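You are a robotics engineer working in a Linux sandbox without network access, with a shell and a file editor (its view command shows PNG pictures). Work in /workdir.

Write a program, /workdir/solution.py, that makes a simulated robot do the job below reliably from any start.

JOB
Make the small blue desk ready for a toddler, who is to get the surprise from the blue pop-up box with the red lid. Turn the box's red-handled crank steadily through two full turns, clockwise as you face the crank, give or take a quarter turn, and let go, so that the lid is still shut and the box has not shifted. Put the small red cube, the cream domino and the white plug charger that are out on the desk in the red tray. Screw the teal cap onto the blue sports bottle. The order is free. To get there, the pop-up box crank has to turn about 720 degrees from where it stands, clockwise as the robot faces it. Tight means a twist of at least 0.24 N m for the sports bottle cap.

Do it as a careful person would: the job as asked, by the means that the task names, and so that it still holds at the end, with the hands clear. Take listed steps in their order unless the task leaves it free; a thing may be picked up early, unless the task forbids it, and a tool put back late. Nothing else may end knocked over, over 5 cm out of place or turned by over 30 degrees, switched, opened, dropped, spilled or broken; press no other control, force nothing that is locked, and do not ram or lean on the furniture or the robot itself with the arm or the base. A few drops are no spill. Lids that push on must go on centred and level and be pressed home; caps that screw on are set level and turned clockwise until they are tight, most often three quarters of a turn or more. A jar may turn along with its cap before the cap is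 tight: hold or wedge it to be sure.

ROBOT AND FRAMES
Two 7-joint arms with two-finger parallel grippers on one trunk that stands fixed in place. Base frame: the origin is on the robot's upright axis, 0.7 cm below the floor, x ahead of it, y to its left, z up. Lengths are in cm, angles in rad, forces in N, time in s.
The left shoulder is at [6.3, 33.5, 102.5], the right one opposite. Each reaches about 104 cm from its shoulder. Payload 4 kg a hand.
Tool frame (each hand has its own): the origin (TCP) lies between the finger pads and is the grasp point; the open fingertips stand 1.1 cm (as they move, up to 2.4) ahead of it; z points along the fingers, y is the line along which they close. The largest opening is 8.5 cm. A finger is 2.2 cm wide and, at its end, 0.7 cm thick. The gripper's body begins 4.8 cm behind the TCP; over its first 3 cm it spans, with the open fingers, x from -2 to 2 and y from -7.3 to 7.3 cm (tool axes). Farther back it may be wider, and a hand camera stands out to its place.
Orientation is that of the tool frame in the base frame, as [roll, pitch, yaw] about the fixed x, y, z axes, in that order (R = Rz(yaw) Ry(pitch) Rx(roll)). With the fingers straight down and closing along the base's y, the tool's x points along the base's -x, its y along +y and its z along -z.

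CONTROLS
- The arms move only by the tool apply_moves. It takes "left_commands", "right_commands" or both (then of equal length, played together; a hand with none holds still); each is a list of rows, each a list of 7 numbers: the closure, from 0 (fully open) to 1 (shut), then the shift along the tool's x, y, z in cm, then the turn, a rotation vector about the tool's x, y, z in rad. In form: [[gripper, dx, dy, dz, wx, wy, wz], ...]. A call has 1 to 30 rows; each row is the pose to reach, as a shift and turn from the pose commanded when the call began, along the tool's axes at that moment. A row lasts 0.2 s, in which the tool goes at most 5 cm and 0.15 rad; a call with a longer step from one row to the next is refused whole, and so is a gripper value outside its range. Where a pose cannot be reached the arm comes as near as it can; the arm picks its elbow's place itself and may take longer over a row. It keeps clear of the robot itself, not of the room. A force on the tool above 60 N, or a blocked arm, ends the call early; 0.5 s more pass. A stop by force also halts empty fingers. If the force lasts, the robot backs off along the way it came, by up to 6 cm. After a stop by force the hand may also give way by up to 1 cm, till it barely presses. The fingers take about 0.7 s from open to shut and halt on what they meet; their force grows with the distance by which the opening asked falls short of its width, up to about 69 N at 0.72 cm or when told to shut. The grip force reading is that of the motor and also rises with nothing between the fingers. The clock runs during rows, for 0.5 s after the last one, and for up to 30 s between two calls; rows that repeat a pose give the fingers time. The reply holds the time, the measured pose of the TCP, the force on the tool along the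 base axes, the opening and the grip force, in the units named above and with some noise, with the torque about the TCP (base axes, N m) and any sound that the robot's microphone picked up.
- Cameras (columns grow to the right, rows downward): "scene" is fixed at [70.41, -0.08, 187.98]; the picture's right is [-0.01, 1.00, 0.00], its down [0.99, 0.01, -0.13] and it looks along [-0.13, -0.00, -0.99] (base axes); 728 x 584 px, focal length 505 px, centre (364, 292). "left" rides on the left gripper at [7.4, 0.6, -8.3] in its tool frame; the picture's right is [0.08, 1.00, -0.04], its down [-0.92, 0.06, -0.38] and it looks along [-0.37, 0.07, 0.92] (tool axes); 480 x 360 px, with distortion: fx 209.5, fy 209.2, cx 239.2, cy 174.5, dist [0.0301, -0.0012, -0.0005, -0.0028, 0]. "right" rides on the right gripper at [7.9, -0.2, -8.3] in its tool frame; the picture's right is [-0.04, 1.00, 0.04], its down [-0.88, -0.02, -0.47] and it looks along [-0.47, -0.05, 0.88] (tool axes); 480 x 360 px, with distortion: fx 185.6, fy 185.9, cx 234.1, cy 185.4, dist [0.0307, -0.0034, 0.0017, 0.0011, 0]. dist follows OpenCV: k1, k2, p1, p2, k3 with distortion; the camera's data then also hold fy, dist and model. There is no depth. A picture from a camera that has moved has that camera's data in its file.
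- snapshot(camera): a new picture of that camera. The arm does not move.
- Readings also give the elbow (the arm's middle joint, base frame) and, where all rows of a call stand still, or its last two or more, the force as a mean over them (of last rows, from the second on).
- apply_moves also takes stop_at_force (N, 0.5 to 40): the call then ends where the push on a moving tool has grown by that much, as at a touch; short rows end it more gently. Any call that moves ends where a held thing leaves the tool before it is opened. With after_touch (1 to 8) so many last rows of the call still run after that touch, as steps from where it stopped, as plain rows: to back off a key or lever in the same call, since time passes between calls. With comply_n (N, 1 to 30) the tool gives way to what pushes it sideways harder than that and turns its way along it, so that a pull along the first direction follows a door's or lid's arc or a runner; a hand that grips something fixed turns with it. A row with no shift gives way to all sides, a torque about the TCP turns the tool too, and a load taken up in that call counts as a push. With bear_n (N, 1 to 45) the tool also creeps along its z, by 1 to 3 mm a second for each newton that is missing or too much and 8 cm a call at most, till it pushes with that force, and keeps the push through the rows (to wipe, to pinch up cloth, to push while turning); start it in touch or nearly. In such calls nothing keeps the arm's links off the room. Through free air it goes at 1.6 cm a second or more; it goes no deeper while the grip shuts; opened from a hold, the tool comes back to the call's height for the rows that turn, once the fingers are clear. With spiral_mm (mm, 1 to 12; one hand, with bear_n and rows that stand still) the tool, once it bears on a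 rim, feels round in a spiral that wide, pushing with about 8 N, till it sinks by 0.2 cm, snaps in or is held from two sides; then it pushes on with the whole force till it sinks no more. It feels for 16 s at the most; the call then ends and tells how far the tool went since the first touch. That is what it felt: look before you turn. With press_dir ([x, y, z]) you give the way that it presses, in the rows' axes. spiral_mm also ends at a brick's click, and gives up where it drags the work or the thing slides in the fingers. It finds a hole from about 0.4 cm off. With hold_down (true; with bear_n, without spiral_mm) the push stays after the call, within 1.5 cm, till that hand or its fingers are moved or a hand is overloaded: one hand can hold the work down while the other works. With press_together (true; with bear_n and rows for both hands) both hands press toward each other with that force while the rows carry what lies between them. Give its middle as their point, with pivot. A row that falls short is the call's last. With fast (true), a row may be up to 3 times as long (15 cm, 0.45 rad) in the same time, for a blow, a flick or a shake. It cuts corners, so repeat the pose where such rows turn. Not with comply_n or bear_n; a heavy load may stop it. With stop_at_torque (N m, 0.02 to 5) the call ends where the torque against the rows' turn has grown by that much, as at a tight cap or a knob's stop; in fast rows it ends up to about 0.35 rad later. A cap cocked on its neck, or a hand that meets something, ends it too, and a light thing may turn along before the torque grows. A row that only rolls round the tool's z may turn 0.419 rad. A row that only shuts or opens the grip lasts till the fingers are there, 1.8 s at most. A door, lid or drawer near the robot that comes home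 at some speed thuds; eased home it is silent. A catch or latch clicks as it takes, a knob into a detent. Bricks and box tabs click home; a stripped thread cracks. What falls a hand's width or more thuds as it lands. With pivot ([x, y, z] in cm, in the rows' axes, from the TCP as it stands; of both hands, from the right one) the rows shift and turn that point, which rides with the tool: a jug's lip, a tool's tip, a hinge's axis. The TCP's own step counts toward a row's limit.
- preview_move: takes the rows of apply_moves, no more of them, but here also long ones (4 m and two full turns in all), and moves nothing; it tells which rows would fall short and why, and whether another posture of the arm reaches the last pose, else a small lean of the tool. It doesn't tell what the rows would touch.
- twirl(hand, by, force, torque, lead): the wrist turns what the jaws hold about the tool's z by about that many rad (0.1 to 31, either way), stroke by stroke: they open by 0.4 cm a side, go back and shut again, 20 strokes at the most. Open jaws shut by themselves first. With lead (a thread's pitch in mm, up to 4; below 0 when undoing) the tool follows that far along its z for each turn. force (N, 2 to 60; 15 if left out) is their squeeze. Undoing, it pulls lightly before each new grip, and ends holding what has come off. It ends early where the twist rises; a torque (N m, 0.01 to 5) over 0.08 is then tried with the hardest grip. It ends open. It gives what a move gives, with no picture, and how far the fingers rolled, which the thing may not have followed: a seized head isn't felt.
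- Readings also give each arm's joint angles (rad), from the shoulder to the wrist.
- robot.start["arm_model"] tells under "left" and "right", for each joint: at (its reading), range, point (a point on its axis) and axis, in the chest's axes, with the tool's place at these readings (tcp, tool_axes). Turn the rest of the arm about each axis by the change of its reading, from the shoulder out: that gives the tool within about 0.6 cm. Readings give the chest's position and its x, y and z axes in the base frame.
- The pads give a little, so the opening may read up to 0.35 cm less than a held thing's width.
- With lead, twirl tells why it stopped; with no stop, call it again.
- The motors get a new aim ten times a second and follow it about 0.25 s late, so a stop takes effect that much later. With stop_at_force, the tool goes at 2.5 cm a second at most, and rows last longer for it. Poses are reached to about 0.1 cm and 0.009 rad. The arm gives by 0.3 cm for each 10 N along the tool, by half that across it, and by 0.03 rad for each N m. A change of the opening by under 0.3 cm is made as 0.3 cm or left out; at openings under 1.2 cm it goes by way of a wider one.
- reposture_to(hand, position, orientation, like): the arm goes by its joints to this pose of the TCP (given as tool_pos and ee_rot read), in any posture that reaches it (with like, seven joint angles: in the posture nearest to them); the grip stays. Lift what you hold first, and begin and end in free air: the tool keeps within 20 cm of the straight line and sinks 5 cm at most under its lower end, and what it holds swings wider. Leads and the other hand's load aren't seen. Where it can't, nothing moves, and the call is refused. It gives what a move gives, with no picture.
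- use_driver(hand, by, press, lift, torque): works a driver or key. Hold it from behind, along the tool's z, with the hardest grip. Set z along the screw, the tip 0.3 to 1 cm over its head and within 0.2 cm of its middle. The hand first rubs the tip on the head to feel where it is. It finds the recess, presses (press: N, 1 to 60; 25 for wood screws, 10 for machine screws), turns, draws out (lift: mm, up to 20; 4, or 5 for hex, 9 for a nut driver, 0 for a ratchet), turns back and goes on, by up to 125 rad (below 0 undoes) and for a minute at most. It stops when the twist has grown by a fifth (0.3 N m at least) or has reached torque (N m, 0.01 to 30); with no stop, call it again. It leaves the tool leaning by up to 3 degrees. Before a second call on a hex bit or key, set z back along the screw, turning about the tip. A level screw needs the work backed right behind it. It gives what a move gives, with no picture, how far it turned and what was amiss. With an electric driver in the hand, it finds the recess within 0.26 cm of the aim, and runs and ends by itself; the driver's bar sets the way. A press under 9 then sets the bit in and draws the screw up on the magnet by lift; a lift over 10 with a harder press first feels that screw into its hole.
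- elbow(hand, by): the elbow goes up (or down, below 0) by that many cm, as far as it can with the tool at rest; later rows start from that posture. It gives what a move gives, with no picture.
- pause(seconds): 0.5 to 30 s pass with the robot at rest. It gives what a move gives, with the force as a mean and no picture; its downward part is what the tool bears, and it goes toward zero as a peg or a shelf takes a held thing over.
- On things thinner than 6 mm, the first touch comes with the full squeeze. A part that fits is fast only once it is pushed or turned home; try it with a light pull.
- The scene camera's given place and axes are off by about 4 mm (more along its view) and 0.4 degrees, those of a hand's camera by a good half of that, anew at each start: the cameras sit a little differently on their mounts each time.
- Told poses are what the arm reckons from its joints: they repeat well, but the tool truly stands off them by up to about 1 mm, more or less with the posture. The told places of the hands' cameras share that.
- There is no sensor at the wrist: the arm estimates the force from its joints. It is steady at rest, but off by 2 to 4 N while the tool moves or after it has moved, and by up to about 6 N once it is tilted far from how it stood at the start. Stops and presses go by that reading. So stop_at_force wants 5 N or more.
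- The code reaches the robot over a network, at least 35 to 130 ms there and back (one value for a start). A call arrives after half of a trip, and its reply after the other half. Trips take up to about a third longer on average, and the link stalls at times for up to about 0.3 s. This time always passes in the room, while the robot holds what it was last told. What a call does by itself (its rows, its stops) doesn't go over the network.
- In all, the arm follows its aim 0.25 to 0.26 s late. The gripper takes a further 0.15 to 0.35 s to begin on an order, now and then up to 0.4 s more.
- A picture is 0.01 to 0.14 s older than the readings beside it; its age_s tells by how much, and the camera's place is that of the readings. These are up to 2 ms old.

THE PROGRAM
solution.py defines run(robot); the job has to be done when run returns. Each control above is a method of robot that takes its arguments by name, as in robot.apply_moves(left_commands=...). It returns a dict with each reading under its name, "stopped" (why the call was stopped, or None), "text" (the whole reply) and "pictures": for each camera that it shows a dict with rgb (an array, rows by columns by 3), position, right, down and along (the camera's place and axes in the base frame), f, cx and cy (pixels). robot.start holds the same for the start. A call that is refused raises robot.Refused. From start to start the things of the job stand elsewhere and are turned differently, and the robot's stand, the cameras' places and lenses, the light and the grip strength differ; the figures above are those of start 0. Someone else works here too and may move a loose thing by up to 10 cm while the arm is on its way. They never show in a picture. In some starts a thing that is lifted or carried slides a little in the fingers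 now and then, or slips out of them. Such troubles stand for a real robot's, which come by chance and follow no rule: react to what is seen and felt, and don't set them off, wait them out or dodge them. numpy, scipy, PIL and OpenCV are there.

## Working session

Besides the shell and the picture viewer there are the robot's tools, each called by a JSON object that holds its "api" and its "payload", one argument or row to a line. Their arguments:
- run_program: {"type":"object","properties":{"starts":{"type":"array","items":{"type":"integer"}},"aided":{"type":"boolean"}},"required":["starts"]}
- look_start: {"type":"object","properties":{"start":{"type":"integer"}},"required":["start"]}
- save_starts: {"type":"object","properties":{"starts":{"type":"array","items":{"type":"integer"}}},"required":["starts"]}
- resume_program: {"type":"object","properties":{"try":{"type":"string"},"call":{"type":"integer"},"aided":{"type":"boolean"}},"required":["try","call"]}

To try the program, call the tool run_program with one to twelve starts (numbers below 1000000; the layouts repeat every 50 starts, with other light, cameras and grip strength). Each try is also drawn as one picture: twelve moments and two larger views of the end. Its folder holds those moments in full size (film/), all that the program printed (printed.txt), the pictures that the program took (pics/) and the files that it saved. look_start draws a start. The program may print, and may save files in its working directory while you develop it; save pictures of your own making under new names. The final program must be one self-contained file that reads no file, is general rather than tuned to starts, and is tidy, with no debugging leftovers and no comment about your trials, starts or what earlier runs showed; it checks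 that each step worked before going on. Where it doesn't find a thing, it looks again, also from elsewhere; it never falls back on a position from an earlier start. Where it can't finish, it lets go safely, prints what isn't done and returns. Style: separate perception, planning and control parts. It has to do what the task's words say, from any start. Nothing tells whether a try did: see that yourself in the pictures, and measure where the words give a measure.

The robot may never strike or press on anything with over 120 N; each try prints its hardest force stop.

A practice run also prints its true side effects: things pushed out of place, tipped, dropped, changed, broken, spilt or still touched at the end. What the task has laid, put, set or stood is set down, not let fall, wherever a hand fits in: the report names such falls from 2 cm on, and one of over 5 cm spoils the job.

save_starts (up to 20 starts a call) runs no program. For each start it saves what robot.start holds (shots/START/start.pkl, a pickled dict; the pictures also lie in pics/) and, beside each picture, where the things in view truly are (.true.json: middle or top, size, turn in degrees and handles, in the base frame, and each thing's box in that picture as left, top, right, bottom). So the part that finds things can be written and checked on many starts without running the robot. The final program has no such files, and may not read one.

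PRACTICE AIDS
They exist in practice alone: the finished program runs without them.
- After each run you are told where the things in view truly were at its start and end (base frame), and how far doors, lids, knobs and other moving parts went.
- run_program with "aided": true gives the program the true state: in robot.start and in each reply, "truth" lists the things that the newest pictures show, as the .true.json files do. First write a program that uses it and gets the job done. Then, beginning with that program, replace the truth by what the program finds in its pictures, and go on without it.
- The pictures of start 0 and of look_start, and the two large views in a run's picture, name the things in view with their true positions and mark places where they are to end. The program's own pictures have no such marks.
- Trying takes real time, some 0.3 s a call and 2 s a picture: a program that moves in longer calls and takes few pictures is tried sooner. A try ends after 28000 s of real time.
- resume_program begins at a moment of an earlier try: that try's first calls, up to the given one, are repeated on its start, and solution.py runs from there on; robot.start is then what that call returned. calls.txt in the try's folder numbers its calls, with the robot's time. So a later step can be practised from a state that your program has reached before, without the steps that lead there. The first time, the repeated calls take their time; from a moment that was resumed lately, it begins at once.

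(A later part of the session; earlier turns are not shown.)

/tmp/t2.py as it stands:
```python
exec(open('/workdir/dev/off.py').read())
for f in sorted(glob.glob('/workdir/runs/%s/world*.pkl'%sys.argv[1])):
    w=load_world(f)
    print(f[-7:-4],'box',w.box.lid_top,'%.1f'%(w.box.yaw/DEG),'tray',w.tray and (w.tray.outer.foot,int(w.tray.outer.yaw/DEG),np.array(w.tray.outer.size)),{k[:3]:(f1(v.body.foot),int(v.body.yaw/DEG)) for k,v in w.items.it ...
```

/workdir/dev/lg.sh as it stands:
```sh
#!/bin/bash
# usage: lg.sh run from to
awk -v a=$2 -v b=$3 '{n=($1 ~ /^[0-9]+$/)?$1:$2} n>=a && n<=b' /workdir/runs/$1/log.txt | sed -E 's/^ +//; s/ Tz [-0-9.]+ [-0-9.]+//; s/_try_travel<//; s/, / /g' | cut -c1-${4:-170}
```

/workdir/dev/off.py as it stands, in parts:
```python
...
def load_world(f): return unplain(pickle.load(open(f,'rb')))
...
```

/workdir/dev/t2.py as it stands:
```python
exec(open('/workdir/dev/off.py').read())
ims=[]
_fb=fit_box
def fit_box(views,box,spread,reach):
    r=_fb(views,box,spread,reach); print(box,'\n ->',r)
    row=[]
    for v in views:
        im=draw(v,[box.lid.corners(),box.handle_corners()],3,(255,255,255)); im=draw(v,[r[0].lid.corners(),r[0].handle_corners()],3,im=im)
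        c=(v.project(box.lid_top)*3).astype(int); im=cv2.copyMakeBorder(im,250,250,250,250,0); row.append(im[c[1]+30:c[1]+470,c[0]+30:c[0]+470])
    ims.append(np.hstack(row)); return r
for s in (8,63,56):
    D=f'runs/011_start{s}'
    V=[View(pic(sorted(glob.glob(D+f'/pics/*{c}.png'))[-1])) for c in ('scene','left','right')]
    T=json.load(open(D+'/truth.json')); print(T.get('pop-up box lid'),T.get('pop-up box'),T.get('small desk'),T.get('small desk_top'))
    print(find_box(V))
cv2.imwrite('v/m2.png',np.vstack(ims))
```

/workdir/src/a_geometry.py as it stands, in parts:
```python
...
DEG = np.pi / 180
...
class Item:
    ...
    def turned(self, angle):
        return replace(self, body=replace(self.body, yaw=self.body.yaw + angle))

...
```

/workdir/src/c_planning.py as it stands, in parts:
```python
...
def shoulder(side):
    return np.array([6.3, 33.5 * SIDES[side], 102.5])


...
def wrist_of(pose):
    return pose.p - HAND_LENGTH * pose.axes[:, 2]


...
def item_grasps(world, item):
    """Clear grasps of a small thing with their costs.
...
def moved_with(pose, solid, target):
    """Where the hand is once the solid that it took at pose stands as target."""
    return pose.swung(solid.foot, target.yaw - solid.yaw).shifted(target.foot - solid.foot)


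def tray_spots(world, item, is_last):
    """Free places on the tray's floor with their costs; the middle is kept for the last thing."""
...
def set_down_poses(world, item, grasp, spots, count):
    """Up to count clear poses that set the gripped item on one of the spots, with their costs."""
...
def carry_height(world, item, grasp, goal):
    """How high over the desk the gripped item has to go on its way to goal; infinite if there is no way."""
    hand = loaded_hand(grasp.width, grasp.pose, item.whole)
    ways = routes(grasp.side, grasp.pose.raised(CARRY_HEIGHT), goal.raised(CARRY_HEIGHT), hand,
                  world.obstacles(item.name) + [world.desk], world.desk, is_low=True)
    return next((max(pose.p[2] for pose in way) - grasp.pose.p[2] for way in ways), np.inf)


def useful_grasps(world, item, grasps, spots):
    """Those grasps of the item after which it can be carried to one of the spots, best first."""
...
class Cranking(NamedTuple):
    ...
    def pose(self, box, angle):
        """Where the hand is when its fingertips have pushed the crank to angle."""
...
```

View /workdir/v/a.png

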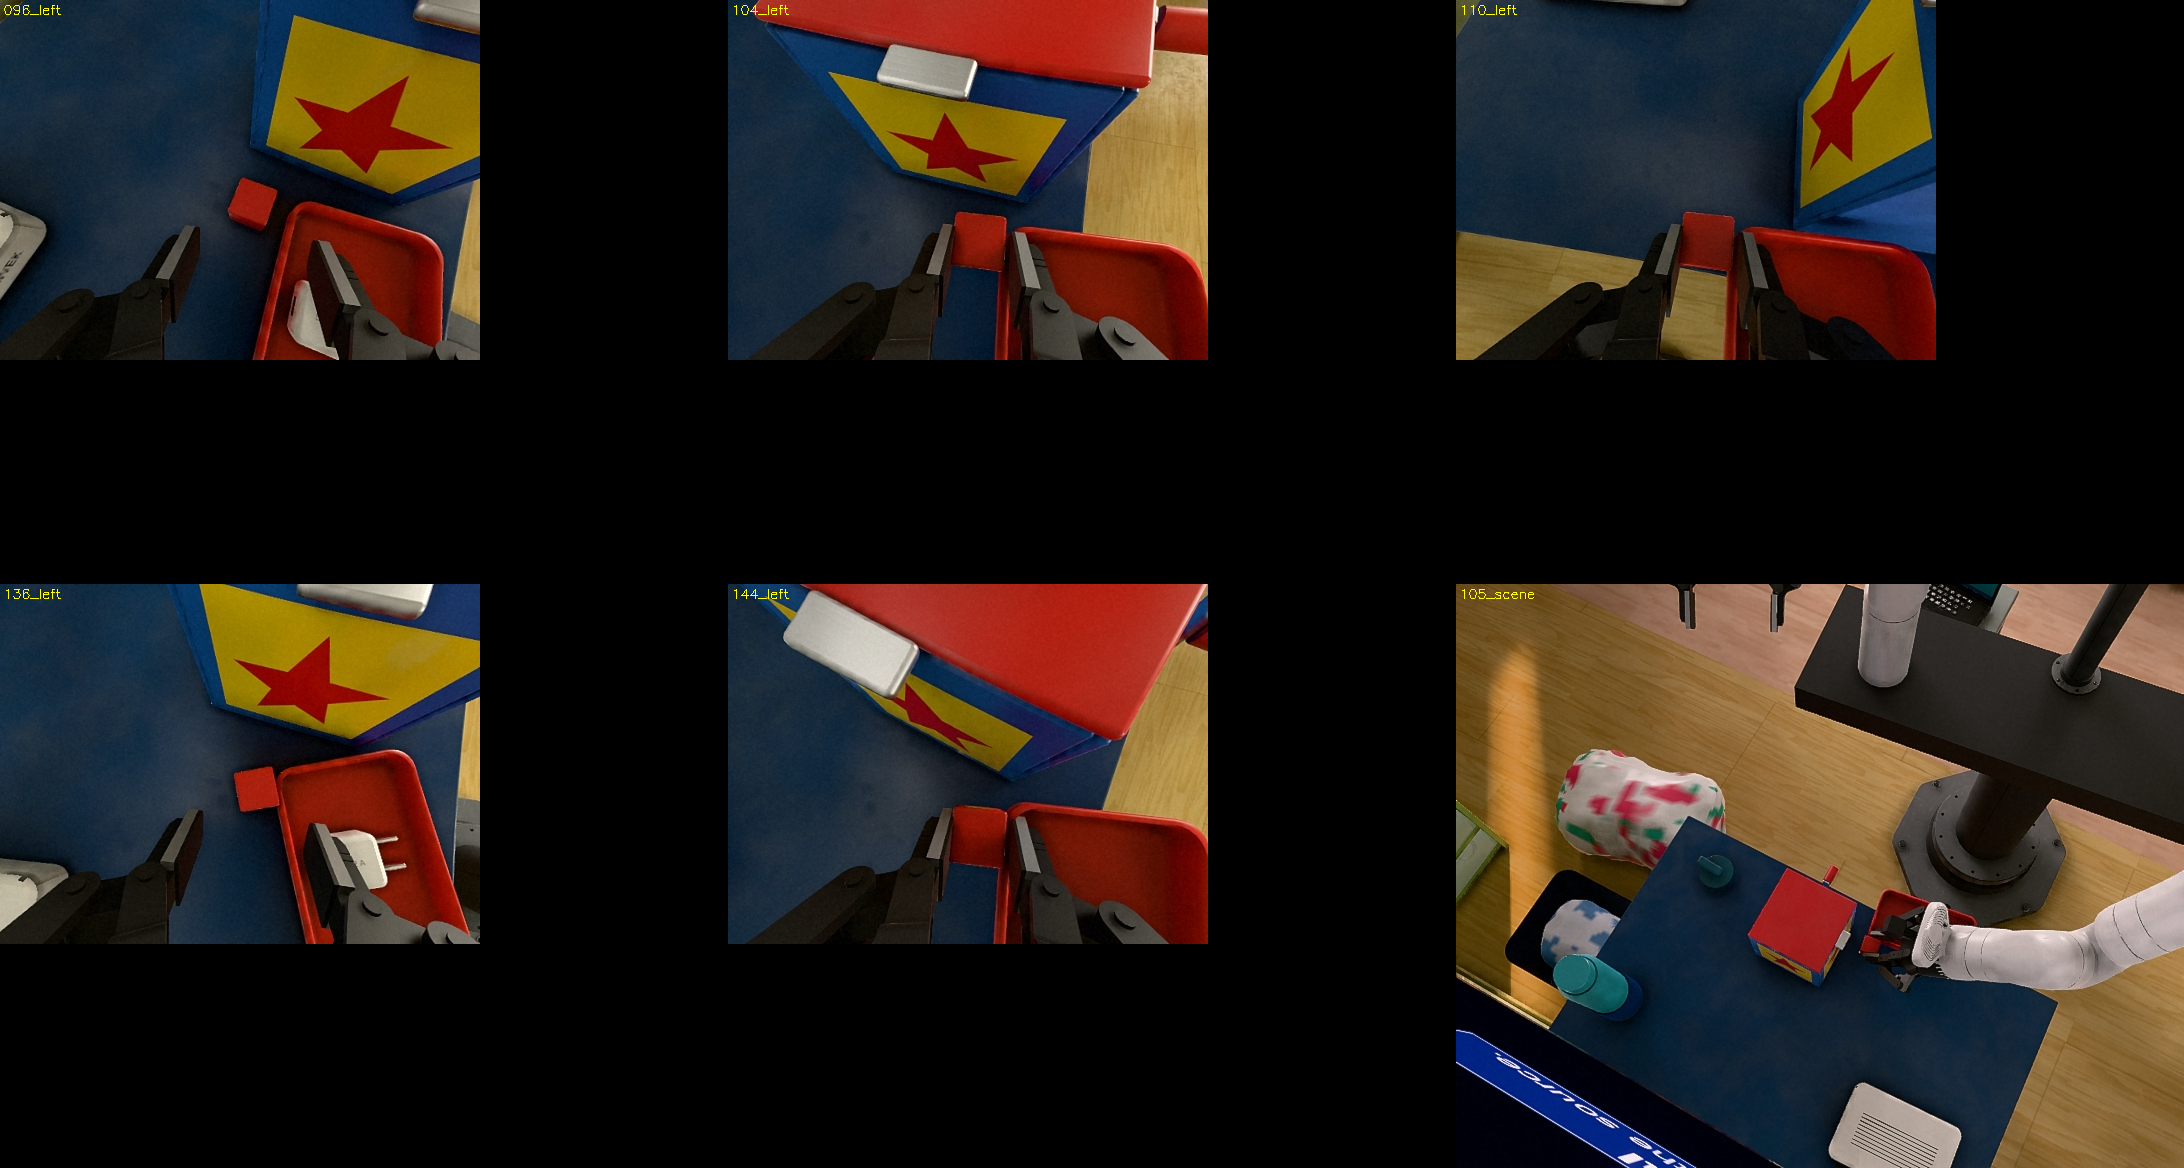

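```bash
cd /workdir && python3 /tmp/t2.py 025_start115 | sed 's/array//g' | head -9; dev/lg.sh 025_start115 38 47 200;  dev/lg.sh 025_start115 80 190 150 | grep -v snap
```

```text
005 box [ 62.41 -24.43  88.83] 2.9 tray (([62.33, -0.46, 74.67]), 130, ([19.73, 11.39,  2.76])) {'cha': ('65.5 20.0 74.7', 332), 'dom': ('56.6 15.9 74.7', 286)}
032 box [ 62.42 -24.43  88.77] 2.8 tray (([62.45, -0.36, 74.65]), 129, ([19.74, 11.4 ,  2.76])) {'cha': ('65.6 20.0 74.7', 331), 'dom': ('58.6 4.9 75.1', 219)}
053 box [ 62.4  -24.46  88.8 ] 2.9 tray (([62.48, -0.36, 74.65]), 129, ([19.75, 11.39,  2.76])) {'cha': ('65.8 19.7 74.7', 334), 'dom': ('58.6 4.9 75.1', 218)}
080 box [ 62.39 -24.47  88.8 ] 2.9 tray (([62.6 , -0.48, 74.65]), 130, ([19.74, 11.39,  2.75])) {'cha': ('63.1 -0.6 75.1', 309), 'dom': ('58.8 4.7 75.1', 218)}
117 box [ 62.23 -24.61  88.68] 2.8 tray (([62.89, -0.42, 74.65]), 129, ([19.73, 11.45,  2.71])) {'cha': ('63.0 -0.6 75.1', 309), 'cub': ('68.5 -34.9 74.7', 101)}
152 box [ 62.42 -24.46  88.81] 2.8 tray (([62.63, -0.48, 74.65]), 129, ([19.76, 11.4 ,  2.76])) {'cha': ('63.2 -0.5 75.1', 309), 'dom': ('58.8 4.8 75.1', 219)}
189 box [ 62.23 -24.55  88.69] 2.9 tray (([62.88, -0.42, 74.65]), 129, ([19.73, 11.46,  2.73])) {'cha': ('63.0 -0.5 75.1', 310), 'cub': ('68.6 -35.0 74.7', 181)}
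220 box [ 62.41 -24.46  88.83] 2.9 tray (([62.56, -0.54, 74.65]), 130, ([19.77, 11.36,  2.62])) {'cha': ('63.2 -0.5 75.1', 311), 'cub': ('58.6 3.9 75.1', 59)}
257 box [ 62.23 -24.62  88.68] 2.8 tray (([62.9 , -0.46, 74.65]), 129, ([19.72, 11.46,  2.65])) {'cha': ('63.0 -0.6 75.1', 310), 'cub': ('58.2 5.0 75.1', 40)}
38 L move<_pick<_transfer t 80.7 [65.54 20.01 81.78] F [-0.1 0.6 2.2] w 5.85 0.1  
39 snap left view<_follow<_pick
# 39 _follow (no truth)
40 L move<settle<_pick t 81.5 [65.64 20.05 81.72] F [-0.6 0.4 1.6] w 5.85 0.0  
41 L feel<_pick t 84.7 [65.66 19.99 77.72] F [-0.9 0.4 0.8] w 5.85 0.1  
42 L grip<_pick<_transfer t 86.5 [65.67 19.99 77.72] F [-0.8 0.4 1.0] w 3.78 49.8  
# 42 _pick 0.1s charger left az -26 tilt 0 w 3.78 of 5.8
43 L move<_transfer t 87.8 [65.72 19.95 80.97] F [-0.2 0.3 0.2] w 2.69 0.1  STOP in row 4 (left hand): the held thing left the tool; the comman
44 L feel<_lower_load<carrying t 89.6 [65.79 19.98 79.57] F [-0.5 -0.2 2.3] w 0.0 39.9  STOP in row 6 (left hand): F by as much
45 L open_to<_lower_load<carrying<__exit__ t 90.9 [65.77 19.87 79.63] F [-0.4 -0.3 3.4] w 1.48 0.2  
!! 45 attempt the left hand lost what it held
46 L move<rest<stand_back t 92.5 [65.58 19.7 85.63] F [-0.8 0.4 0.7] w 1.48 0.0  
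# 80 look_round 7.1s ['charger' 'domino'] tray True bottle True cap True capped False
81 R reposture<travel<look_from_elsewhere t 159.7 [62.02 -40.26 116.61] F [-2.1 -0.5 0.6] w 8.5 0.0 J -0.1 0.3 -0.0 1.2 0.0 1.2 -0.0 E 142 
83 R move<travel<look_from_elsewhere t 160.7 [64.25 -41.74 111.77] F [-1.5 -0.9 -0.7] w 8.5 0.1 J -0.2 0.3 -0.0 1.3 -0.0 1.1 0.0 E 142 
86 R move<travel<look_from_elsewhere t 162.9 [62.9 -18.11 111.54] F [-1.6 -0.9 0.1] w 8.5 0.1 J 0.1 0.4 -0.2 1.3 0.1 1.1 -0.0 E 141 
89 R move<rest<look_from_elsewhere t 164.1 [61.99 -20.36 116.61] F [-1.8 -0.9 0.0] w 8.5 0.0 J 0.1 0.3 -0.2 1.2 0.1 1.2 0.0 E 142 
90 R reposture<rest<look_from_elsewhere t 169.4 [37.97 -41.03 116.98] F [-1.8 -1.3 0.6] w 8.5 0.0 J -1.0 -0.3 0.0 2.1 -0.9 1.3 1.6 E 142 
91 L reposture<travel<look_from_elsewhere t 173.0 [62.02 9.73 116.56] F [-1.2 0.6 0.6] w 8.5 0.1 J 0.4 0.4 0.0 1.1 -0.1 1.2 0.1 E 141 
93 L move<travel<look_from_elsewhere t 174.0 [61.85 5.38 111.74] F [-0.6 0.8 0.7] w 8.5 0.1 J 0.5 0.4 0.0 1.2 -0.0 1.1 0.0 E 140 
96 L move<rest<look_from_elsewhere t 175.3 [61.99 9.77 116.64] F [-0.6 1.3 1.2] w 8.5 0.0 J 0.4 0.4 0.0 1.1 -0.0 1.2 0.1 E 141 
97 L reposture<rest<look_from_elsewhere t 178.9 [38.02 18.96 116.99] F [-0.4 1.9 2.3] w 8.5 0.1 J 0.2 -0.5 0.0 2.2 -0.5 0.7 0.7 E 139 
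98 R reposture<travel<look_from_elsewhere t 183.3 [61.98 -50.24 124.61] F [-1.4 -0.2 1.1] w 8.5 0.1 J -0.4 0.2 0.0 1.2 -0.2 1.1 0.3 E 143 
100 R move<travel<look_from_elsewhere t 186.2 [79.14 -40.99 111.8] F [-1.2 -1.5 -1.4] w 8.5 0.0 J -0.1 0.6 0.0 1.1 -0.0 0.8 0.0 E 138 
103 R move<travel<look_from_elsewhere t 189.1 [77.93 -17.6 111.48] F [-4.0 -1.0 1.3] w 8.5 0.1 J 0.2 0.6 -0.0 1.1 0.0 0.8 -0.0 E 138 
106 R move<rest<look_from_elsewhere t 191.8 [62.07 -20.24 124.64] F [-2.0 -1.9 0.9] w 8.5 0.0 J 0.2 0.2 -0.1 1.3 0.0 1.0 -0.0 E 144 
107 R reposture<rest<look_from_elsewhere t 197.9 [37.97 -41.05 117.01] F [-0.7 -0.7 0.0] w 8.5 0.0 J -1.1 -0.3 0.0 2.1 -0.9 1.3 1.6 E 142 
108 L reposture<travel<look_from_elsewhere t 201.2 [62.0 9.73 124.59] F [-0.4 2.0 0.9] w 8.5 0.0 J 0.4 0.2 -0.0 1.2 0.0 1.0 -0.0 E 143 
110 L move<travel<look_from_elsewhere t 203.1 [76.74 6.18 111.83] F [-0.1 0.8 1.9] w 8.5 0.1 J 0.3 0.6 -0.0 1.0 0.0 0.8 0.0 E 136 
113 L move<rest<look_from_elsewhere t 205.2 [61.96 9.74 124.56] F [0.2 1.5 0.8] w 8.5 0.1 J 0.4 0.2 -0.0 1.2 0.0 1.0 -0.0 E 143 
114 L reposture<rest<look_from_elsewhere t 208.5 [38.02 18.96 116.96] F [-1.2 1.3 1.4] w 8.5 0.0 J 0.2 -0.5 0.0 2.2 -0.5 0.7 0.7 E 139 
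# 117 look_round 15.0s ['charger' 'cube'] tray True bottle True cap False capped False
118 R open_to<_approach<_transfer t 228.2 [37.99 -41.05 117.0] F [-2.5 -1.1 0.8] w 5.54 0.0  
119 R reposture<travel<_approach<_transfer t 237.9 [44.93 -20.3 116.65] F [-2.3 -0.1 -0.6] w 5.54 0.1 J 0.1 0.2 -0.0 1.2 -0.3 1.7 -1.5 E 143 
121 R move<travel<_approach t 241.6 [68.98 -37.32 85.73] F [-2.7 0.5 1.5] w 5.54 0.1 J -0.2 1.0 0.1 0.8 -0.3 1.4 -1.1 E 124 
123 R move<_pick<_transfer t 242.8 [68.6 -36.78 82.8] F [-2.0 -0.3 1.3] w 5.54 0.1  
# 124 _follow (no truth)
125 R move<settle<_pick t 243.7 [68.69 -36.97 82.9] F [-2.0 1.3 1.3] w 5.54 0.0  
126 R move<settle<_pick t 244.4 [68.68 -36.78 82.65] F [-1.2 -0.8 -0.4] w 5.54 0.0  
127 R move<settle<_pick t 245.2 [68.79 -36.8 83.0] F [-2.2 -0.7 0.1] w 5.54 0.1  
128 R feel<_pick t 248.0 [68.35 -35.62 78.01] F [-2.0 0.4 1.7] w 5.54 0.0  
129 R grip<_pick<_transfer t 249.3 [68.35 -35.65 78.04] F [-2.0 0.5 1.7] w 3.16 50.0  
# 129 _pick 0.1s cube right az -77 tilt 15 w 3.16 of 5.5
130 R move<_transfer t 250.7 [68.28 -35.66 81.13] F [-1.7 0.6 -2.0] w 3.16 49.8  
132 R move<travel<_set_down t 258.3 [59.26 3.66 88.51] F [-0.4 1.7 0.2] w 3.16 49.9 J 0.5 1.0 0.0 0.8 -0.3 1.4 -1.3 E 125 
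133 R move<travel<_set_down t 259.4 [59.33 3.61 81.71] F [-3.2 0.2 1.3] w 3.16 49.6 J 0.5 1.0 -0.0 0.9 -0.3 1.2 -1.3 E 123 
# 136 _find_tray (no truth)
137 R move<settle<_set_down t 260.8 [58.66 4.43 81.03] F [-1.7 0.3 -0.8] w 3.16 50.0  
138 R feel<_set_down t 262.8 [58.73 4.52 79.46] F [-1.9 0.5 0.7] w 3.16 50.1  STOP in row 7 (right hand): F by as muc
!! 138 _set_down the cube met something on its way down
139 R move<carrying<__exit__<_transfer t 263.8 [58.66 4.49 81.46] F [-2.4 -0.5 -1.3] w 3.16 49.9  
141 R move<travel<carrying t 271.3 [68.29 -35.62 87.36] F [-2.5 -1.1 0.0] w 3.16 49.8 J -0.1 1.0 0.1 0.9 -0.3 1.4 -1.1 E 126 
142 R move<travel<carrying t 272.4 [68.28 -35.71 80.07] F [-3.3 -0.8 0.6] w 3.16 49.4 J -0.1 1.0 0.1 1.0 -0.3 1.3 -1.0 E 123 
143 R feel<_lower_load<carrying t 274.0 [68.28 -35.71 78.2] F [-3.0 2.0 5.2] w 3.16 50.0  
144 R open_to<_lower_load<carrying<__exit__ t 275.2 [68.24 -35.66 78.02] F [-1.7 0.1 0.2] w 4.64 0.0  
!! 144 attempt the cube met something on its way down
145 R move<rest<stand_back t 276.7 [68.51 -37.15 83.88] F [-3.1 0.8 -1.2] w 4.64 0.1  
147 R move<rest<stand_back t 280.8 [44.98 -20.09 116.6] F [-2.0 -0.7 -1.1] w 4.64 0.1 J 0.2 0.2 0.0 1.2 -0.3 1.7 -1.5 E 143 
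148 R reposture<rest<stand_back t 290.5 [37.99 -41.01 117.0] F [-2.9 -2.4 -0.6] w 4.64 0.2 J -1.0 -0.3 0.0 2.1 -0.9 1.3 1.6 E 142 
149 R open_to<rest<stand_back t 291.9 [38.0 -41.0 117.01] F [-3.0 -2.4 -0.4] w 8.5 0.0  
# 152 look_round 7.1s ['charger' 'domino'] tray True bottle True cap True capped False
153 R reposture<travel<look_from_elsewhere t 304.6 [62.03 -40.29 116.62] F [-3.1 -0.3 0.8] w 8.5 0.0 J -0.1 0.3 -0.0 1.2 0.0 1.2 -0.0 E 142 
155 R move<travel<look_from_elsewhere t 305.6 [64.24 -41.76 111.67] F [-2.3 -0.3 1.6] w 8.5 0.1 J -0.2 0.3 -0.0 1.3 0.0 1.1 0.0 E 141 
158 R move<travel<look_from_elsewhere t 307.8 [62.92 -18.13 111.66] F [-1.8 -2.2 -0.8] w 8.5 0.0 J 0.1 0.4 -0.2 1.3 0.1 1.1 -0.0 E 142 
161 R move<rest<look_from_elsewhere t 309.0 [62.01 -20.28 116.62] F [-2.4 -0.9 0.1] w 8.5 0.0 J 0.1 0.3 -0.2 1.2 0.0 1.2 0.0 E 142 
162 R reposture<rest<look_from_elsewhere t 314.3 [38.01 -40.99 116.97] F [-1.8 -2.6 -0.6] w 8.5 0.0 J -1.0 -0.3 0.0 2.1 -0.9 1.3 1.6 E 142 
163 L reposture<travel<look_from_elsewhere t 317.9 [62.01 9.74 116.61] F [-2.3 1.2 2.7] w 8.5 0.1 J 0.4 0.4 -0.0 1.1 -0.0 1.2 0.1 E 141 
165 L move<travel<look_from_elsewhere t 318.9 [61.81 5.35 111.59] F [-0.4 0.9 1.4] w 8.5 0.1 J 0.4 0.4 -0.0 1.2 0.0 1.1 0.0 E 140 
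168 L move<rest<look_from_elsewhere t 320.1 [61.92 9.8 116.72] F [0.2 1.7 1.0] w 8.5 0.0 J 0.4 0.4 -0.0 1.1 -0.0 1.2 0.1 E 141 
169 L reposture<rest<look_from_elsewhere t 323.7 [37.99 18.96 117.01] F [0.3 1.2 1.4] w 8.5 0.1 J 0.2 -0.5 0.0 2.2 -0.5 0.7 0.7 E 139 
170 R reposture<travel<look_from_elsewhere t 328.1 [61.98 -50.23 124.61] F [-2.4 -0.7 1.0] w 8.5 0.0 J -0.4 0.2 0.0 1.2 -0.2 1.1 0.3 E 143 
172 R move<travel<look_from_elsewhere t 330.2 [79.21 -40.91 111.74] F [-1.8 -1.4 0.4] w 8.5 0.0 J -0.1 0.6 0.0 1.1 -0.0 0.8 0.0 E 138 
175 R move<travel<look_from_elsewhere t 332.3 [77.9 -17.47 111.61] F [-1.4 -1.9 0.6] w 8.5 0.1 J 0.2 0.6 -0.0 1.1 0.0 0.8 -0.0 E 138 
178 R move<rest<look_from_elsewhere t 334.3 [61.9 -20.35 124.72] F [-2.0 -1.7 0.9] w 8.5 0.1 J 0.2 0.1 -0.1 1.3 0.0 1.0 -0.0 E 144 
179 R reposture<rest<look_from_elsewhere t 339.7 [38.02 -40.99 117.02] F [-1.9 0.2 -0.2] w 8.5 0.0 J -1.0 -0.3 0.0 2.1 -0.9 1.3 1.6 E 142 
180 L reposture<travel<look_from_elsewhere t 343.0 [62.01 9.66 124.65] F [-0.2 0.0 0.6] w 8.5 0.1 J 0.4 0.2 -0.0 1.2 0.0 1.0 -0.0 E 143 
182 L move<travel<look_from_elsewhere t 345.0 [76.7 6.28 111.61] F [0.9 -0.1 1.0] w 8.5 0.0 J 0.3 0.6 -0.0 1.0 0.0 0.8 0.0 E 136 
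185 L move<rest<look_from_elsewhere t 347.0 [61.96 9.63 124.6] F [0.5 2.0 0.2] w 8.5 0.1 J 0.4 0.2 -0.0 1.2 0.0 1.0 -0.0 E 143 
186 L reposture<rest<look_from_elsewhere t 350.3 [38.01 18.96 117.04] F [-1.5 0.9 2.6] w 8.5 0.1 J 0.2 -0.5 0.0 2.2 -0.5 0.7 0.7 E 139 
# 189 look_round 14.4s ['charger' 'cube'] tray True bottle True cap False capped False
190 R open_to<_approach<_transfer t 369.3 [38.05 -41.02 117.0] F [-3.1 -2.5 0.3] w 5.3 0.2  
```

```bash
cd /workdir && cat dev/reg.py; cat dev/wrap.py | head -75
```

```text
# survey regression over the look_rounds of aided runs: python3 dev/reg.py glob [threshold]
exec(open('/workdir/dev/off.py').read()); sys.path.append('/workdir/dev'); from pc import pics
from multiprocessing import Pool
def views_at(run,n):
    D='/workdir/runs/'+run; P=pics(run); off=pickle.load(open(D+'/offsets.pkl','rb'))
    s0=sorted(glob.glob(D+'/pics/000*scene.png'))[0]
    mid=rough_desk_middle(View(pic(s0))); R={s:rest_pose(s,mid) for s in SIDES}
    B=arm_balls('left',[R['left']],hand_balls(8.5)).joined(arm_balls('right',[R['right']],hand_balls(8.5)))
    V=[View(pic(P[n-2+i]),B) for i in range(3)]
    for v,s in zip(V[1:],SIDES): v.eye=v.eye+R[s].axes@off[s]
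    return V
def one(f):
    run=f.split('/')[-2]; n=int(f[-7:-4]); first=sorted(glob.glob(os.path.dirname(f)+'/world*.pkl'))[0]
    T=json.load(open(f.replace('world','truth')[:-3]+'json'))
    if not T: return None
    w=survey(views_at(run,n),None if f==first else load_world(first))
    return f'{run} {n} {"C" if w.is_capped else "-"} '+errors(w,T)
if __name__=='__main__':
    fs=sorted(glob.glob('/workdir/runs/'+sys.argv[1]+'/world*.pkl'))
    for r in Pool(2).imap(one,fs):
        if r: print(r,flush=True)


# ---- development wrapper ----
import json as _json, pickle as _pickle, time as _time, traceback as _tb, sys as _sys
np.set_printoptions(precision=2,suppress=True,linewidth=200)
_T={}; _W={}; _LOG=[None]; _N=[0]
def log(*a): print(*a,file=_LOG[0],flush=True)
@@OFF@@
def _state(n):
    t=_T.get(n)
    if not t: return '-'
    return f"{t['centre']} y{t.get('yaw')} t{t.get('tilt')} z{t.get('foot_top_z',[0])[0]}" if 'now' not in t else f"{t['centre']} now {t['now']}"
class _Spy:
    def __init__(s,r):
        s.r=r; s.Refused=r.Refused; s.start=r.start
        if len(s.start.get('pictures',{}))<3 or 'left_tool_pos' not in s.start:
            s.start=dict(r.pause(seconds=.5)); s.start['pictures']={c:r.snapshot(camera=c)['pictures'][c] for c in ('scene','left','right')}
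        s.note(s.start)
    def note(s,rep):
        for t in rep.get('truth') or []:
            n=t['name']+('_top' if 'top' in t else ''); _T[n]=t; o=_W.setdefault(n,t)
            if 'centre' not in t: continue
            held=any(rep.get(h+'_grasp_force',0)>20 and rep[h+'_gripper_width']>.5 and apart(rep[h+'_tool_pos'],t['centre'])<3.5 for h in SIDES)
            if np.linalg.norm(np.subtract(o['centre'],t['centre']))>.19:
                if not held and not n.endswith('_top') and 'crank' not in n: log('@',_N[0],n,'moved',np.subtract(t['centre'],o['centre']),'tilt',t.get('tilt'))
                _W[n]=t
    def __getattr__(s,n):
        def f(**k):
            who='<'.join(x.name for x in _tb.extract_stack()[::-1][1:7] if x.name not in('act','play','g','<genexpr>','picture','work_through','attempt'))[:44]
            _N[0]+=1
            try: rep=getattr(s.r,n)(**k)
            except s.Refused as e: log('   ',_N[0],n,'REFUSED',e); raise
            s.note(rep)
            if n=='preview_move':
                if 'fall short' in rep['text']: log('   ',_N[0],'preview',rep['text'][:200])
            elif n=='snapshot': log('   ',_N[0],'snap',k['camera'],who)
            else:
                h=k.get('hand') or ('left' if 'left_commands' in k else 'right')
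                log('   ',_N[0],h[0].upper(),who,'t',rep['clock'],rep[h+'_tool_pos'],'F',rep[h+'_wrist_force'],'Tz',rep['right_ft_torque'][2],rep['left_ft_torque'][2],'w',rep[h+'_gripper_width'],rep[h+'_grasp_force'],('J '+f1(rep[h+'_joint angles'])+' E %d'%rep[h+'_elbow'][2]) if 'travel' in who or 'repos' in who or 'elbow' in who else '',('STOP '+rep['stopped'][8:70].replace('the force on the tool changed','F')) if rep['stopped'] else '',*['SOUND %s'%rep[x] for x in rep if ('sound' in x or 'hear' in x or 'micro' in x) and rep[x]])
            if n!='preview_move' and 'short' in rep['text']: log('   ',_N[0],'SHORT',[l for l in rep['text'].split('\n') if 'short' in l][0][:180])
            return rep
        return f
def _hook(cls,name,after):
    f=getattr(cls,name)
    def g(self,*a,**k):
        t=_time.process_time()
        try: r=f(self,*a,**k)
        except Setback as e: log('!!',_N[0],name,e); raise
        try:
            m=after(self,r,*a)
            if m is not None: log('#',_N[0],name,'%.1fs'%(_time.process_time()-t),m)
        except Exception as e: log('#',_N[0],name,'(no truth)')
        return r
    setattr(cls,name,g)
def _err(s,*keys): return '|'.join(x for x in errors(s.station.world,_T).split('|') if x[:3] in keys)
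def _lr(s,r,*a):
    _pickle.dump(_plain(s.world),open('world%03d.pkl'%_N[0],'wb')); _json.dump(_T,open('truth%03d.json'%_N[0],'w'))
    return errors(s.world,_T) if _T else f'{list(s.world.items)} tray {s.world.tray is not None} bottle {s.world.bottle is not None} cap {s.world.cap is not None} capped {s.world.is_capped}'
def _plain(x):
    import dataclasses
    if dataclasses.is_dataclass(x): return ('@',type(x).__name__,{f.name:_plain(getattr(x,f.name)) for f in dataclasses.fields(x)})
    if isinstance(x,dict): return {k:_plain(v) for k,v in x.items()}
    if isinstance(x,list): return [_plain(v) for v in x]
    return x
def _tl(p): return 'az %d tilt %d'%(p.azimuth/DEG,np.arccos(min(1,-p.axes[2,2]))/DEG)
_hook(Station,'look_round',_lr)
_hook(Stowing,'_follow',lambda s,r,*a:_err(s,s.name[:3]))
_hook(Stowing,'_touch_desk',lambda s,r,*a:_err(s,'lev'))
_hook(Stowing,'_find_tray',lambda s,r,*a:f1((r.outer.foot-_T['domino tray']['centre'])[:2]))
_hook(Stowing,'_pick',lambda s,r,*a:f'{s.name} {r.side} {_tl(r.pose)} w {r.width} of {r.opening:.1f}')
_hook(Stowing,'_set_down',lambda s,r,*a:_err(s,s.name[:3])+' '+_state(NAMES[s.name]))
_cb=lambda s,r,*a:'cap '+_state('sports bottle cap')+' bot '+_state('sports bottle')
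_rrb=reach_round_bottle
def reach_round_bottle(station,arm,*a):
    _rrb(station,arm,*a); log('#',_N[0],'reach_round',_tl(a[0]),len(a),_err(Task(station),'bot') if _T else '')
```

```bash
cd /workdir && python3 /tmp/t2.py 025_start113 | sed 's/array//g' | head -12; dev/lg.sh 025_start113 95 150 190 | grep -v snap;  dev/lg.sh 025_start113 205 226 190 | grep -v snap
```

```text
005 box [ 61.89 -30.47  92.26] -1.6 tray (([70.76,  2.72, 77.93]), 87, ([19.73, 11.32,  2.79])) {'cha': ('58.1 13.1 77.9', 471), 'dom': ('61.7 -18.5 77.9', 267), 'cub': ('74.5 -40.7 77.9', 79)}
035 box [ 61.87 -30.44  92.27] -1.6 tray (([70.81,  2.64, 77.63]), 87, ([19.78, 11.34,  2.82])) {'cha': ('58.2 13.2 77.6', 471), 'cub': ('74.7 -40.7 77.6', 166), 'dom': ('71.8 7.9 78.0', 177)}
049 box [ 61.85 -30.45  92.3 ] -1.6 tray (([70.79,  2.65, 77.63]), 87, ([19.78, 11.36,  2.81])) {'cha': ('61.0 4.7 77.6', 470), 'cub': ('74.6 -40.7 77.6', 79), 'dom': ('71.8 7.9 78.0', 177)}
068 box [ 61.86 -30.46  92.27] -1.6 tray (([70.8 ,  2.66, 77.63]), 87, ([19.78, 11.36,  2.82])) {'cha': ('60.6 4.9 77.6', 470), 'dom': ('71.7 7.9 78.0', 357), 'cub': ('74.7 -40.7 77.6', 78)}
097 box [ 61.83 -30.46  92.31] -1.6 tray (([70.85,  2.78, 77.63]), 87, ([19.76, 11.35,  2.78])) {'cha': ('71.9 -2.6 78.0', 177), 'cub': ('74.7 -40.7 77.6', 166), 'dom': ('71.7 7.9 78.0', 357)}
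118 box [ 61.84 -30.48  92.29] -1.6 tray (([70.83,  2.63, 77.63]), 87, ([19.78, 11.35,  2.84])) {'cha': ('71.9 -2.5 78.0', 537), 'cub': ('74.8 -40.7 77.6', 80), 'dom': ('71.7 7.9 78.0', 177)}
141 box [ 61.85 -30.47  92.28] -1.6 tray (([70.82,  2.63, 77.63]), 87, ([19.77, 11.35,  2.8 ])) {'cha': ('71.9 -2.6 78.0', 177), 'cub': ('74.9 -40.9 77.6', 170), 'dom': ('71.7 7.9 78.0', 177)}
166 box [ 61.85 -30.48  92.29] -1.6 tray (([70.82,  2.69, 77.63]), 87, ([19.78, 11.34,  2.8 ])) {'cha': ('71.9 -2.5 78.0', 177), 'cub': ('69.4 3.7 78.0', 10)}
203 box [ 61.97 -30.43  91.99] -1.8 tray (([71.38,  2.76, 77.63]), 86, ([19.83, 11.57,  2.81])) {'cha': ('72.0 -2.3 78.0', 177), 'cub': ('69.6 3.8 78.0', 10)}
206 box [ 61.88 -30.48  92.27] -1.6 tray (([70.82,  2.78, 77.63]), 87, ([19.75, 11.34,  2.74])) {'cha': ('71.9 -2.5 78.0', 537), 'cub': ('69.4 3.8 78.0', 10)}
224 box [ 61.88 -30.44  92.28] -1.5 tray (([70.87,  2.8 , 77.63]), 87, ([19.76, 11.35,  2.79])) {'cha': ('71.9 -2.5 78.0', 177), 'dom': ('71.7 8.0 78.0', 177), 'cub': ('69.5 3.6 78.0', 10)}
368 box [ 61.85 -30.45  92.28] -1.6 tray (([70.79,  2.62, 77.63]), 87, ([19.78, 11.34,  2.79])) {'cha': ('71.9 -2.5 78.0', 177), 'cub': ('69.4 3.6 78.0', 10)}
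# 97 look_round 4.9s ['charger' 'cube' 'domino'] tray True bottle True cap True capped False
98 R open_to<_approach<_transfer t 181.7 [37.99 -42.96 116.97] F [0.5 1.1 0.8] w 5.4 0.0  
99 R reposture<travel<_approach<_transfer t 185.1 [54.97 -22.08 119.56] F [0.3 0.2 2.6] w 5.43 0.1 J -0.1 0.4 -0.1 1.1 -0.5 1.6 1.4 E 141 
101 R move<travel<_approach t 189.1 [73.55 -45.47 87.91] F [0.6 1.8 2.0] w 5.43 0.0 J -0.4 1.2 -0.0 0.6 -0.5 1.5 1.8 E 119 
103 R move<_pick<_transfer t 190.5 [74.24 -44.08 85.34] F [1.0 -0.6 2.3] w 5.43 0.0  
# 104 _follow (no truth)
105 R move<settle<_pick t 191.5 [74.23 -44.08 85.19] F [0.2 -0.6 0.5] w 5.43 0.0  
106 R feel<_pick t 194.1 [74.52 -41.64 80.87] F [1.5 -1.0 0.0] w 5.43 0.2  
107 R grip<_pick<_transfer t 196.2 [74.59 -41.67 81.06] F [0.2 -0.2 3.4] w 3.2 85.5  
# 107 _pick 0.0s cube right az 83 tilt 29 w 3.2 of 5.4
108 R move<_transfer t 197.6 [74.59 -41.75 84.27] F [1.9 0.8 2.7] w 3.2 85.6  
!! 108 _set_down there is no clear way for the right hand
109 R feel<_lower_load<carrying t 200.9 [74.59 -41.76 81.06] F [0.6 1.4 1.3] w 3.2 85.7  
110 R open_to<_lower_load<carrying<__exit__ t 202.1 [74.6 -41.76 81.1] F [0.3 1.3 1.5] w 4.76 0.0  
!! 110 attempt there is no clear way for the right hand
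111 R move<rest<stand_back t 203.8 [74.63 -41.78 87.14] F [0.5 1.0 0.8] w 4.76 0.1  
113 R move<rest<stand_back t 208.9 [55.02 -21.85 119.53] F [1.2 -0.2 1.8] w 4.76 0.1 J -0.1 0.4 -0.1 1.0 -0.5 1.7 1.4 E 141 
114 R reposture<rest<stand_back t 212.5 [37.98 -43.02 117.0] F [0.7 1.4 1.8] w 4.76 0.0 J -1.1 -0.3 0.0 2.1 -0.9 1.3 1.6 E 142 
115 R open_to<rest<stand_back t 213.9 [37.99 -43.01 117.0] F [0.8 1.4 2.0] w 8.52 0.0  
# 118 look_round 4.8s ['charger' 'cube' 'domino'] tray True bottle True cap True capped False
119 R open_to<_approach<_transfer t 223.4 [37.99 -43.01 117.01] F [0.8 1.3 1.5] w 5.43 0.0  
120 R reposture<travel<_approach<_transfer t 227.1 [54.99 -22.07 119.63] F [2.5 -1.4 1.5] w 5.43 0.0 J -0.1 0.4 -0.0 1.0 -0.5 1.7 1.4 E 141 
122 R move<travel<_approach t 231.1 [74.15 -45.5 87.97] F [0.0 0.1 2.2] w 5.43 0.1 J -0.4 1.2 0.0 0.4 -0.5 1.7 1.8 E 116 
124 R move<_pick<_transfer t 232.4 [74.34 -44.25 85.1] F [1.8 0.5 1.6] w 5.43 0.1  
# 125 _follow (no truth)
126 R move<settle<_pick t 233.3 [74.36 -44.26 85.45] F [0.8 0.8 1.3] w 5.43 0.1  
127 R move<settle<_pick t 234.1 [74.32 -44.14 85.12] F [0.7 0.7 0.1] w 5.43 0.1  
128 R move<settle<_pick t 235.0 [74.34 -44.15 85.31] F [-0.2 0.2 1.6] w 5.43 0.0  
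129 R feel<_pick t 238.0 [74.61 -41.71 80.9] F [1.3 0.2 1.7] w 5.43 0.0  
130 R grip<_pick<_transfer t 239.6 [74.62 -41.74 80.93] F [1.2 0.1 1.6] w 3.2 90.4  
# 130 _pick 0.1s cube right az 83 tilt 30 w 3.2 of 5.4
131 R move<_transfer t 241.1 [74.61 -41.77 84.12] F [1.2 0.7 1.3] w 3.2 89.7  
!! 131 _set_down there is no clear way for the right hand
132 R feel<_lower_load<carrying t 244.5 [74.55 -41.76 80.96] F [0.1 0.3 1.9] w 3.2 89.8  
133 R open_to<_lower_load<carrying<__exit__ t 245.8 [74.6 -41.78 80.97] F [-1.2 0.2 1.2] w 4.76 0.1  
!! 133 attempt there is no clear way for the right hand
134 R move<rest<stand_back t 247.4 [74.12 -44.76 86.15] F [-0.4 -0.6 0.8] w 4.76 0.1  
136 R move<rest<stand_back t 251.4 [55.08 -22.06 119.66] F [1.2 -0.3 -0.4] w 4.76 0.2 J -0.1 0.4 -0.0 1.0 -0.5 1.7 1.5 E 141 
137 R reposture<rest<stand_back t 254.9 [37.98 -42.96 117.01] F [-0.5 0.4 0.3] w 4.76 0.1 J -1.1 -0.3 0.0 2.1 -0.9 1.3 1.6 E 142 
138 R open_to<rest<stand_back t 256.4 [37.99 -42.94 117.01] F [-0.5 0.5 0.5] w 8.52 0.1  
# 141 look_round 4.9s ['charger' 'cube' 'domino'] tray True bottle True cap True capped False
142 R open_to<_approach<_transfer t 266.1 [37.99 -42.94 117.01] F [-0.3 0.4 0.3] w 5.43 0.1  
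143 R reposture<travel<_approach<_transfer t 269.9 [45.0 -22.04 119.63] F [0.9 0.2 0.1] w 5.43 0.0 J 0.1 0.2 0.0 1.2 -0.3 1.7 1.3 E 143 
145 R move<travel<_approach t 274.5 [74.46 -43.32 88.74] F [0.7 0.4 -0.4] w 5.43 0.0 J -0.2 1.1 0.1 0.5 -0.4 1.6 1.7 E 120 
147 R move<_pick<_transfer t 275.8 [74.59 -42.62 85.96] F [0.3 -0.7 -0.4] w 5.43 0.1  
# 148 _follow (no truth)
149 R move<settle<_pick t 276.8 [74.49 -42.56 85.94] F [0.8 2.6 0.5] w 5.43 0.0  
150 R feel<_pick t 279.6 [74.7 -41.26 81.01] F [-0.2 1.0 2.3] w 5.43 0.0  
# 206 look_round 4.7s ['charger' 'cube'] tray True bottle True cap True capped False
207 R reposture<travel<reach_round_bottle<reach_ro t 396.4 [62.0 -42.15 119.64] F [-0.5 -0.2 0.4] w 8.52 0.0 J -0.2 0.0 0.0 2.2 0.3 -0.5 -0.3 E 144 
209 R move<travel<reach_round_bottle t 398.6 [79.73 -39.62 103.76] F [-0.1 -2.5 1.9] w 8.52 0.1 J -0.1 0.7 0.0 1.9 0.0 -0.8 -0.0 E 135 
211 R move<reach_round_bottle<reach_round_bottle<c t 400.2 [82.33 -39.88 103.82] F [-1.1 -0.6 2.4] w 8.52 0.1  
213 R move<reach_round_bottle<reach_round_bottle<c t 403.1 [88.71 -40.44 103.77] F [-1.3 -1.5 1.6] w 8.52 0.2  
# 213 reach_round az -4 tilt 80 2 
214 R grip<carry_to t 405.1 [88.69 -40.37 103.91] F [-2.2 1.3 4.0] w 5.68 87.2  
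215 R move<settle<carry_to t 406.8 [88.8 -40.18 106.41] F [-2.2 2.4 5.7] w 5.2 4.2  
216 R move<settle<carry_to t 408.0 [88.75 -40.2 106.92] F [-1.2 -1.9 0.9] w 0.0 72.1  STOP in row 1 (right hand): the held thing left the tool; the comma
217 R open_to<carry_to t 409.8 [88.79 -40.22 106.8] F [-2.4 -0.3 1.0] w 8.48 0.0  
218 R move<carry_to t 412.1 [80.84 -39.55 106.71] F [-2.6 0.0 2.8] w 8.48 0.0  
!! 218 carry_to the right hand lost what it held
!! 218 attempt the right hand lost what it held
220 R move<rest<stand_back t 415.1 [62.14 -42.07 119.71] F [-1.9 -0.3 0.9] w 8.48 0.0 J -0.3 0.1 -0.0 2.2 0.3 -0.6 -0.3 E 144 
221 R reposture<rest<stand_back t 422.1 [37.98 -42.99 117.0] F [0.1 -0.3 0.7] w 8.48 0.0 J -1.1 -0.3 0.0 2.1 -0.9 1.3 1.6 E 142 
# 224 look_round 5.6s ['charger' 'domino' 'cube'] tray True bottle True cap True capped False
225 R reposture<travel<reach_round_bottle<reach_ro t 437.5 [61.99 -42.07 119.66] F [-1.7 0.8 1.4] w 8.48 0.1 J -0.2 0.0 0.0 2.2 0.3 -0.5 -0.3 E 144 
```

```bash
cd /workdir && cat > /tmp/t3.py <<'E'
exec(open('/workdir/dev/off.py').read())
w=load_world('/workdir/runs/025_start113/world097.pkl'); it=w.items['cube']
print(w.bottle,w.cap)
G=item_grasps(w,it); sp=tray_spots(w,it,True)
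U=useful_grasps(w,it,G,sp)
for g in U:
    print(g.side,g.pose.p,g.pose.azimuth/DEG,g.pose.tilt/DEG)
    for dy in (0,2,4):
        it2=it.turned(dy*DEG); g2=g._replace(pose=moved_with(g.pose,it.body,it2.body))
        for c,(p,s) in set_down_poses(w,it2,g2,sp,4):
            t=time.time(); h=carry_height(w,it2,g2,p)
            print('   ',dy,'%.2f'%c,p.p,int(p.azimuth/DEG),'span %.1f %.1f'%(np.linalg.norm(wrist_of(p)-shoulder(g.side)),np.linalg.norm(wrist_of(g2.pose)-shoulder(g.side))),h,'%.1fs'%(time.time()-t))
E
python3 /tmp/t3.py
```

```text
Bottle(mouth=array([ 88.65, -40.55, 104.74]), height=np.float64(27.110828089380888)) Cap(foot=array([ 57.73, -51.54,  77.64]), width=np.float64(7.0074244580240705), yaw=np.float64(4.715094470191796))
right [ 74.45 -41.6   80.93] 76.08915545376952 29.99999999999999
    0 0.06 [70.81  1.86 81.33] 87 span 67.1 68.7 15.600000000000009 0.3s
    0 0.11 [70.61  2.75 81.33] 72 span 63.7 68.7 10.600000000000009 0.3s
    0 0.19 [70.85  2.71 81.33] 87 span 67.4 68.7 15.600000000000009 0.3s
    0 0.25 [70.58  1.9  81.33] 72 span 63.4 68.7 10.600000000000009 0.3s
    2 0.06 [70.81  1.86 81.33] 87 span 67.1 69.2 15.600000000000009 0.3s
    2 0.11 [70.61  2.75 81.33] 72 span 63.7 69.2 10.600000000000009 0.3s
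    2 0.19 [70.85  2.71 81.33] 87 span 67.4 69.2 15.600000000000009 0.3s
    2 0.25 [70.58  1.9  81.33] 72 span 63.4 69.2 10.600000000000009 0.3s
    4 0.06 [70.81  1.86 81.33] 87 span 67.1 69.8 15.600000000000009 0.3s
    4 0.11 [70.61  2.75 81.33] 72 span 63.7 69.8 15.600000000000009 0.4s
    4 0.19 [70.85  2.71 81.33] 87 span 67.4 69.8 15.600000000000009 0.4s
    4 0.25 [70.58  1.9  81.33] 72 span 63.4 69.8 15.600000000000009 0.4s
right [ 74.45 -41.6   80.93] -103.91084454623048 29.99999999999999
    0 0.19 [70.81  1.86 81.33] -92 span 67.1 68.7 15.600000000000009 0.3s
    0 0.35 [70.85  2.71 81.33] -92 span 67.4 68.7 15.600000000000009 0.4s
    0 0.49 [70.61  2.75 81.33] -107 span 63.7 68.7 10.600000000000009 0.3s
    0 0.61 [70.58  1.9  81.33] -107 span 63.4 68.7 10.600000000000009 0.3s
    2 0.19 [70.81  1.86 81.33] -92 span 67.1 69.2 15.600000000000009 0.3s
    2 0.35 [70.85  2.71 81.33] -92 span 67.4 69.2 15.600000000000009 0.4s
    2 0.49 [70.61  2.75 81.33] -107 span 63.7 69.2 10.600000000000009 0.3s
    2 0.61 [70.58  1.9  81.33] -107 span 63.4 69.2 10.600000000000009 0.3s
    4 0.19 [70.81  1.86 81.33] -92 span 67.1 69.8 15.600000000000009 0.3s
    4 0.35 [70.85  2.71 81.33] -92 span 67.4 69.8 15.600000000000009 0.3s
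    4 0.49 [70.61  2.75 81.33] -107 span 63.7 69.8 15.600000000000009 0.4s
    4 0.61 [70.58  1.9  81.33] -107 span 63.4 69.8 15.600000000000009 0.4s
right [ 74.45 -41.6   80.93] 76.08915545376952 29.99999999999999
    0 0.06 [70.81  1.86 81.33] 87 span 67.1 68.7 15.600000000000009 0.4s
    0 0.11 [70.61  2.75 81.33] 72 span 63.7 68.7 10.600000000000009 0.3s
    0 0.19 [70.85  2.71 81.33] 87 span 67.4 68.7 15.600000000000009 0.4s
    0 0.25 [70.58  1.9  81.33] 72 span 63.4 68.7 10.600000000000009 0.3s
    2 0.06 [70.81  1.86 81.33] 87 span 67.1 69.2 15.600000000000009 0.3s
    2 0.11 [70.61  2.75 81.33] 72 span 63.7 69.2 10.600000000000009 0.3s
    2 0.19 [70.85  2.71 81.33] 87 span 67.4 69.2 15.600000000000009 0.3s
    2 0.25 [70.58  1.9  81.33] 72 span 63.4 69.2 10.600000000000009 0.3s
    4 0.06 [70.81  1.86 81.33] 87 span 67.1 69.8 15.600000000000009 0.3s
    4 0.11 [70.61  2.75 81.33] 72 span 63.7 69.8 15.600000000000009 0.4s
    4 0.19 [70.85  2.71 81.33] 87 span 67.4 69.8 15.600000000000009 0.4s
    4 0.25 [70.58  1.9  81.33] 72 span 63.4 69.8 15.600000000000009 0.4s
```

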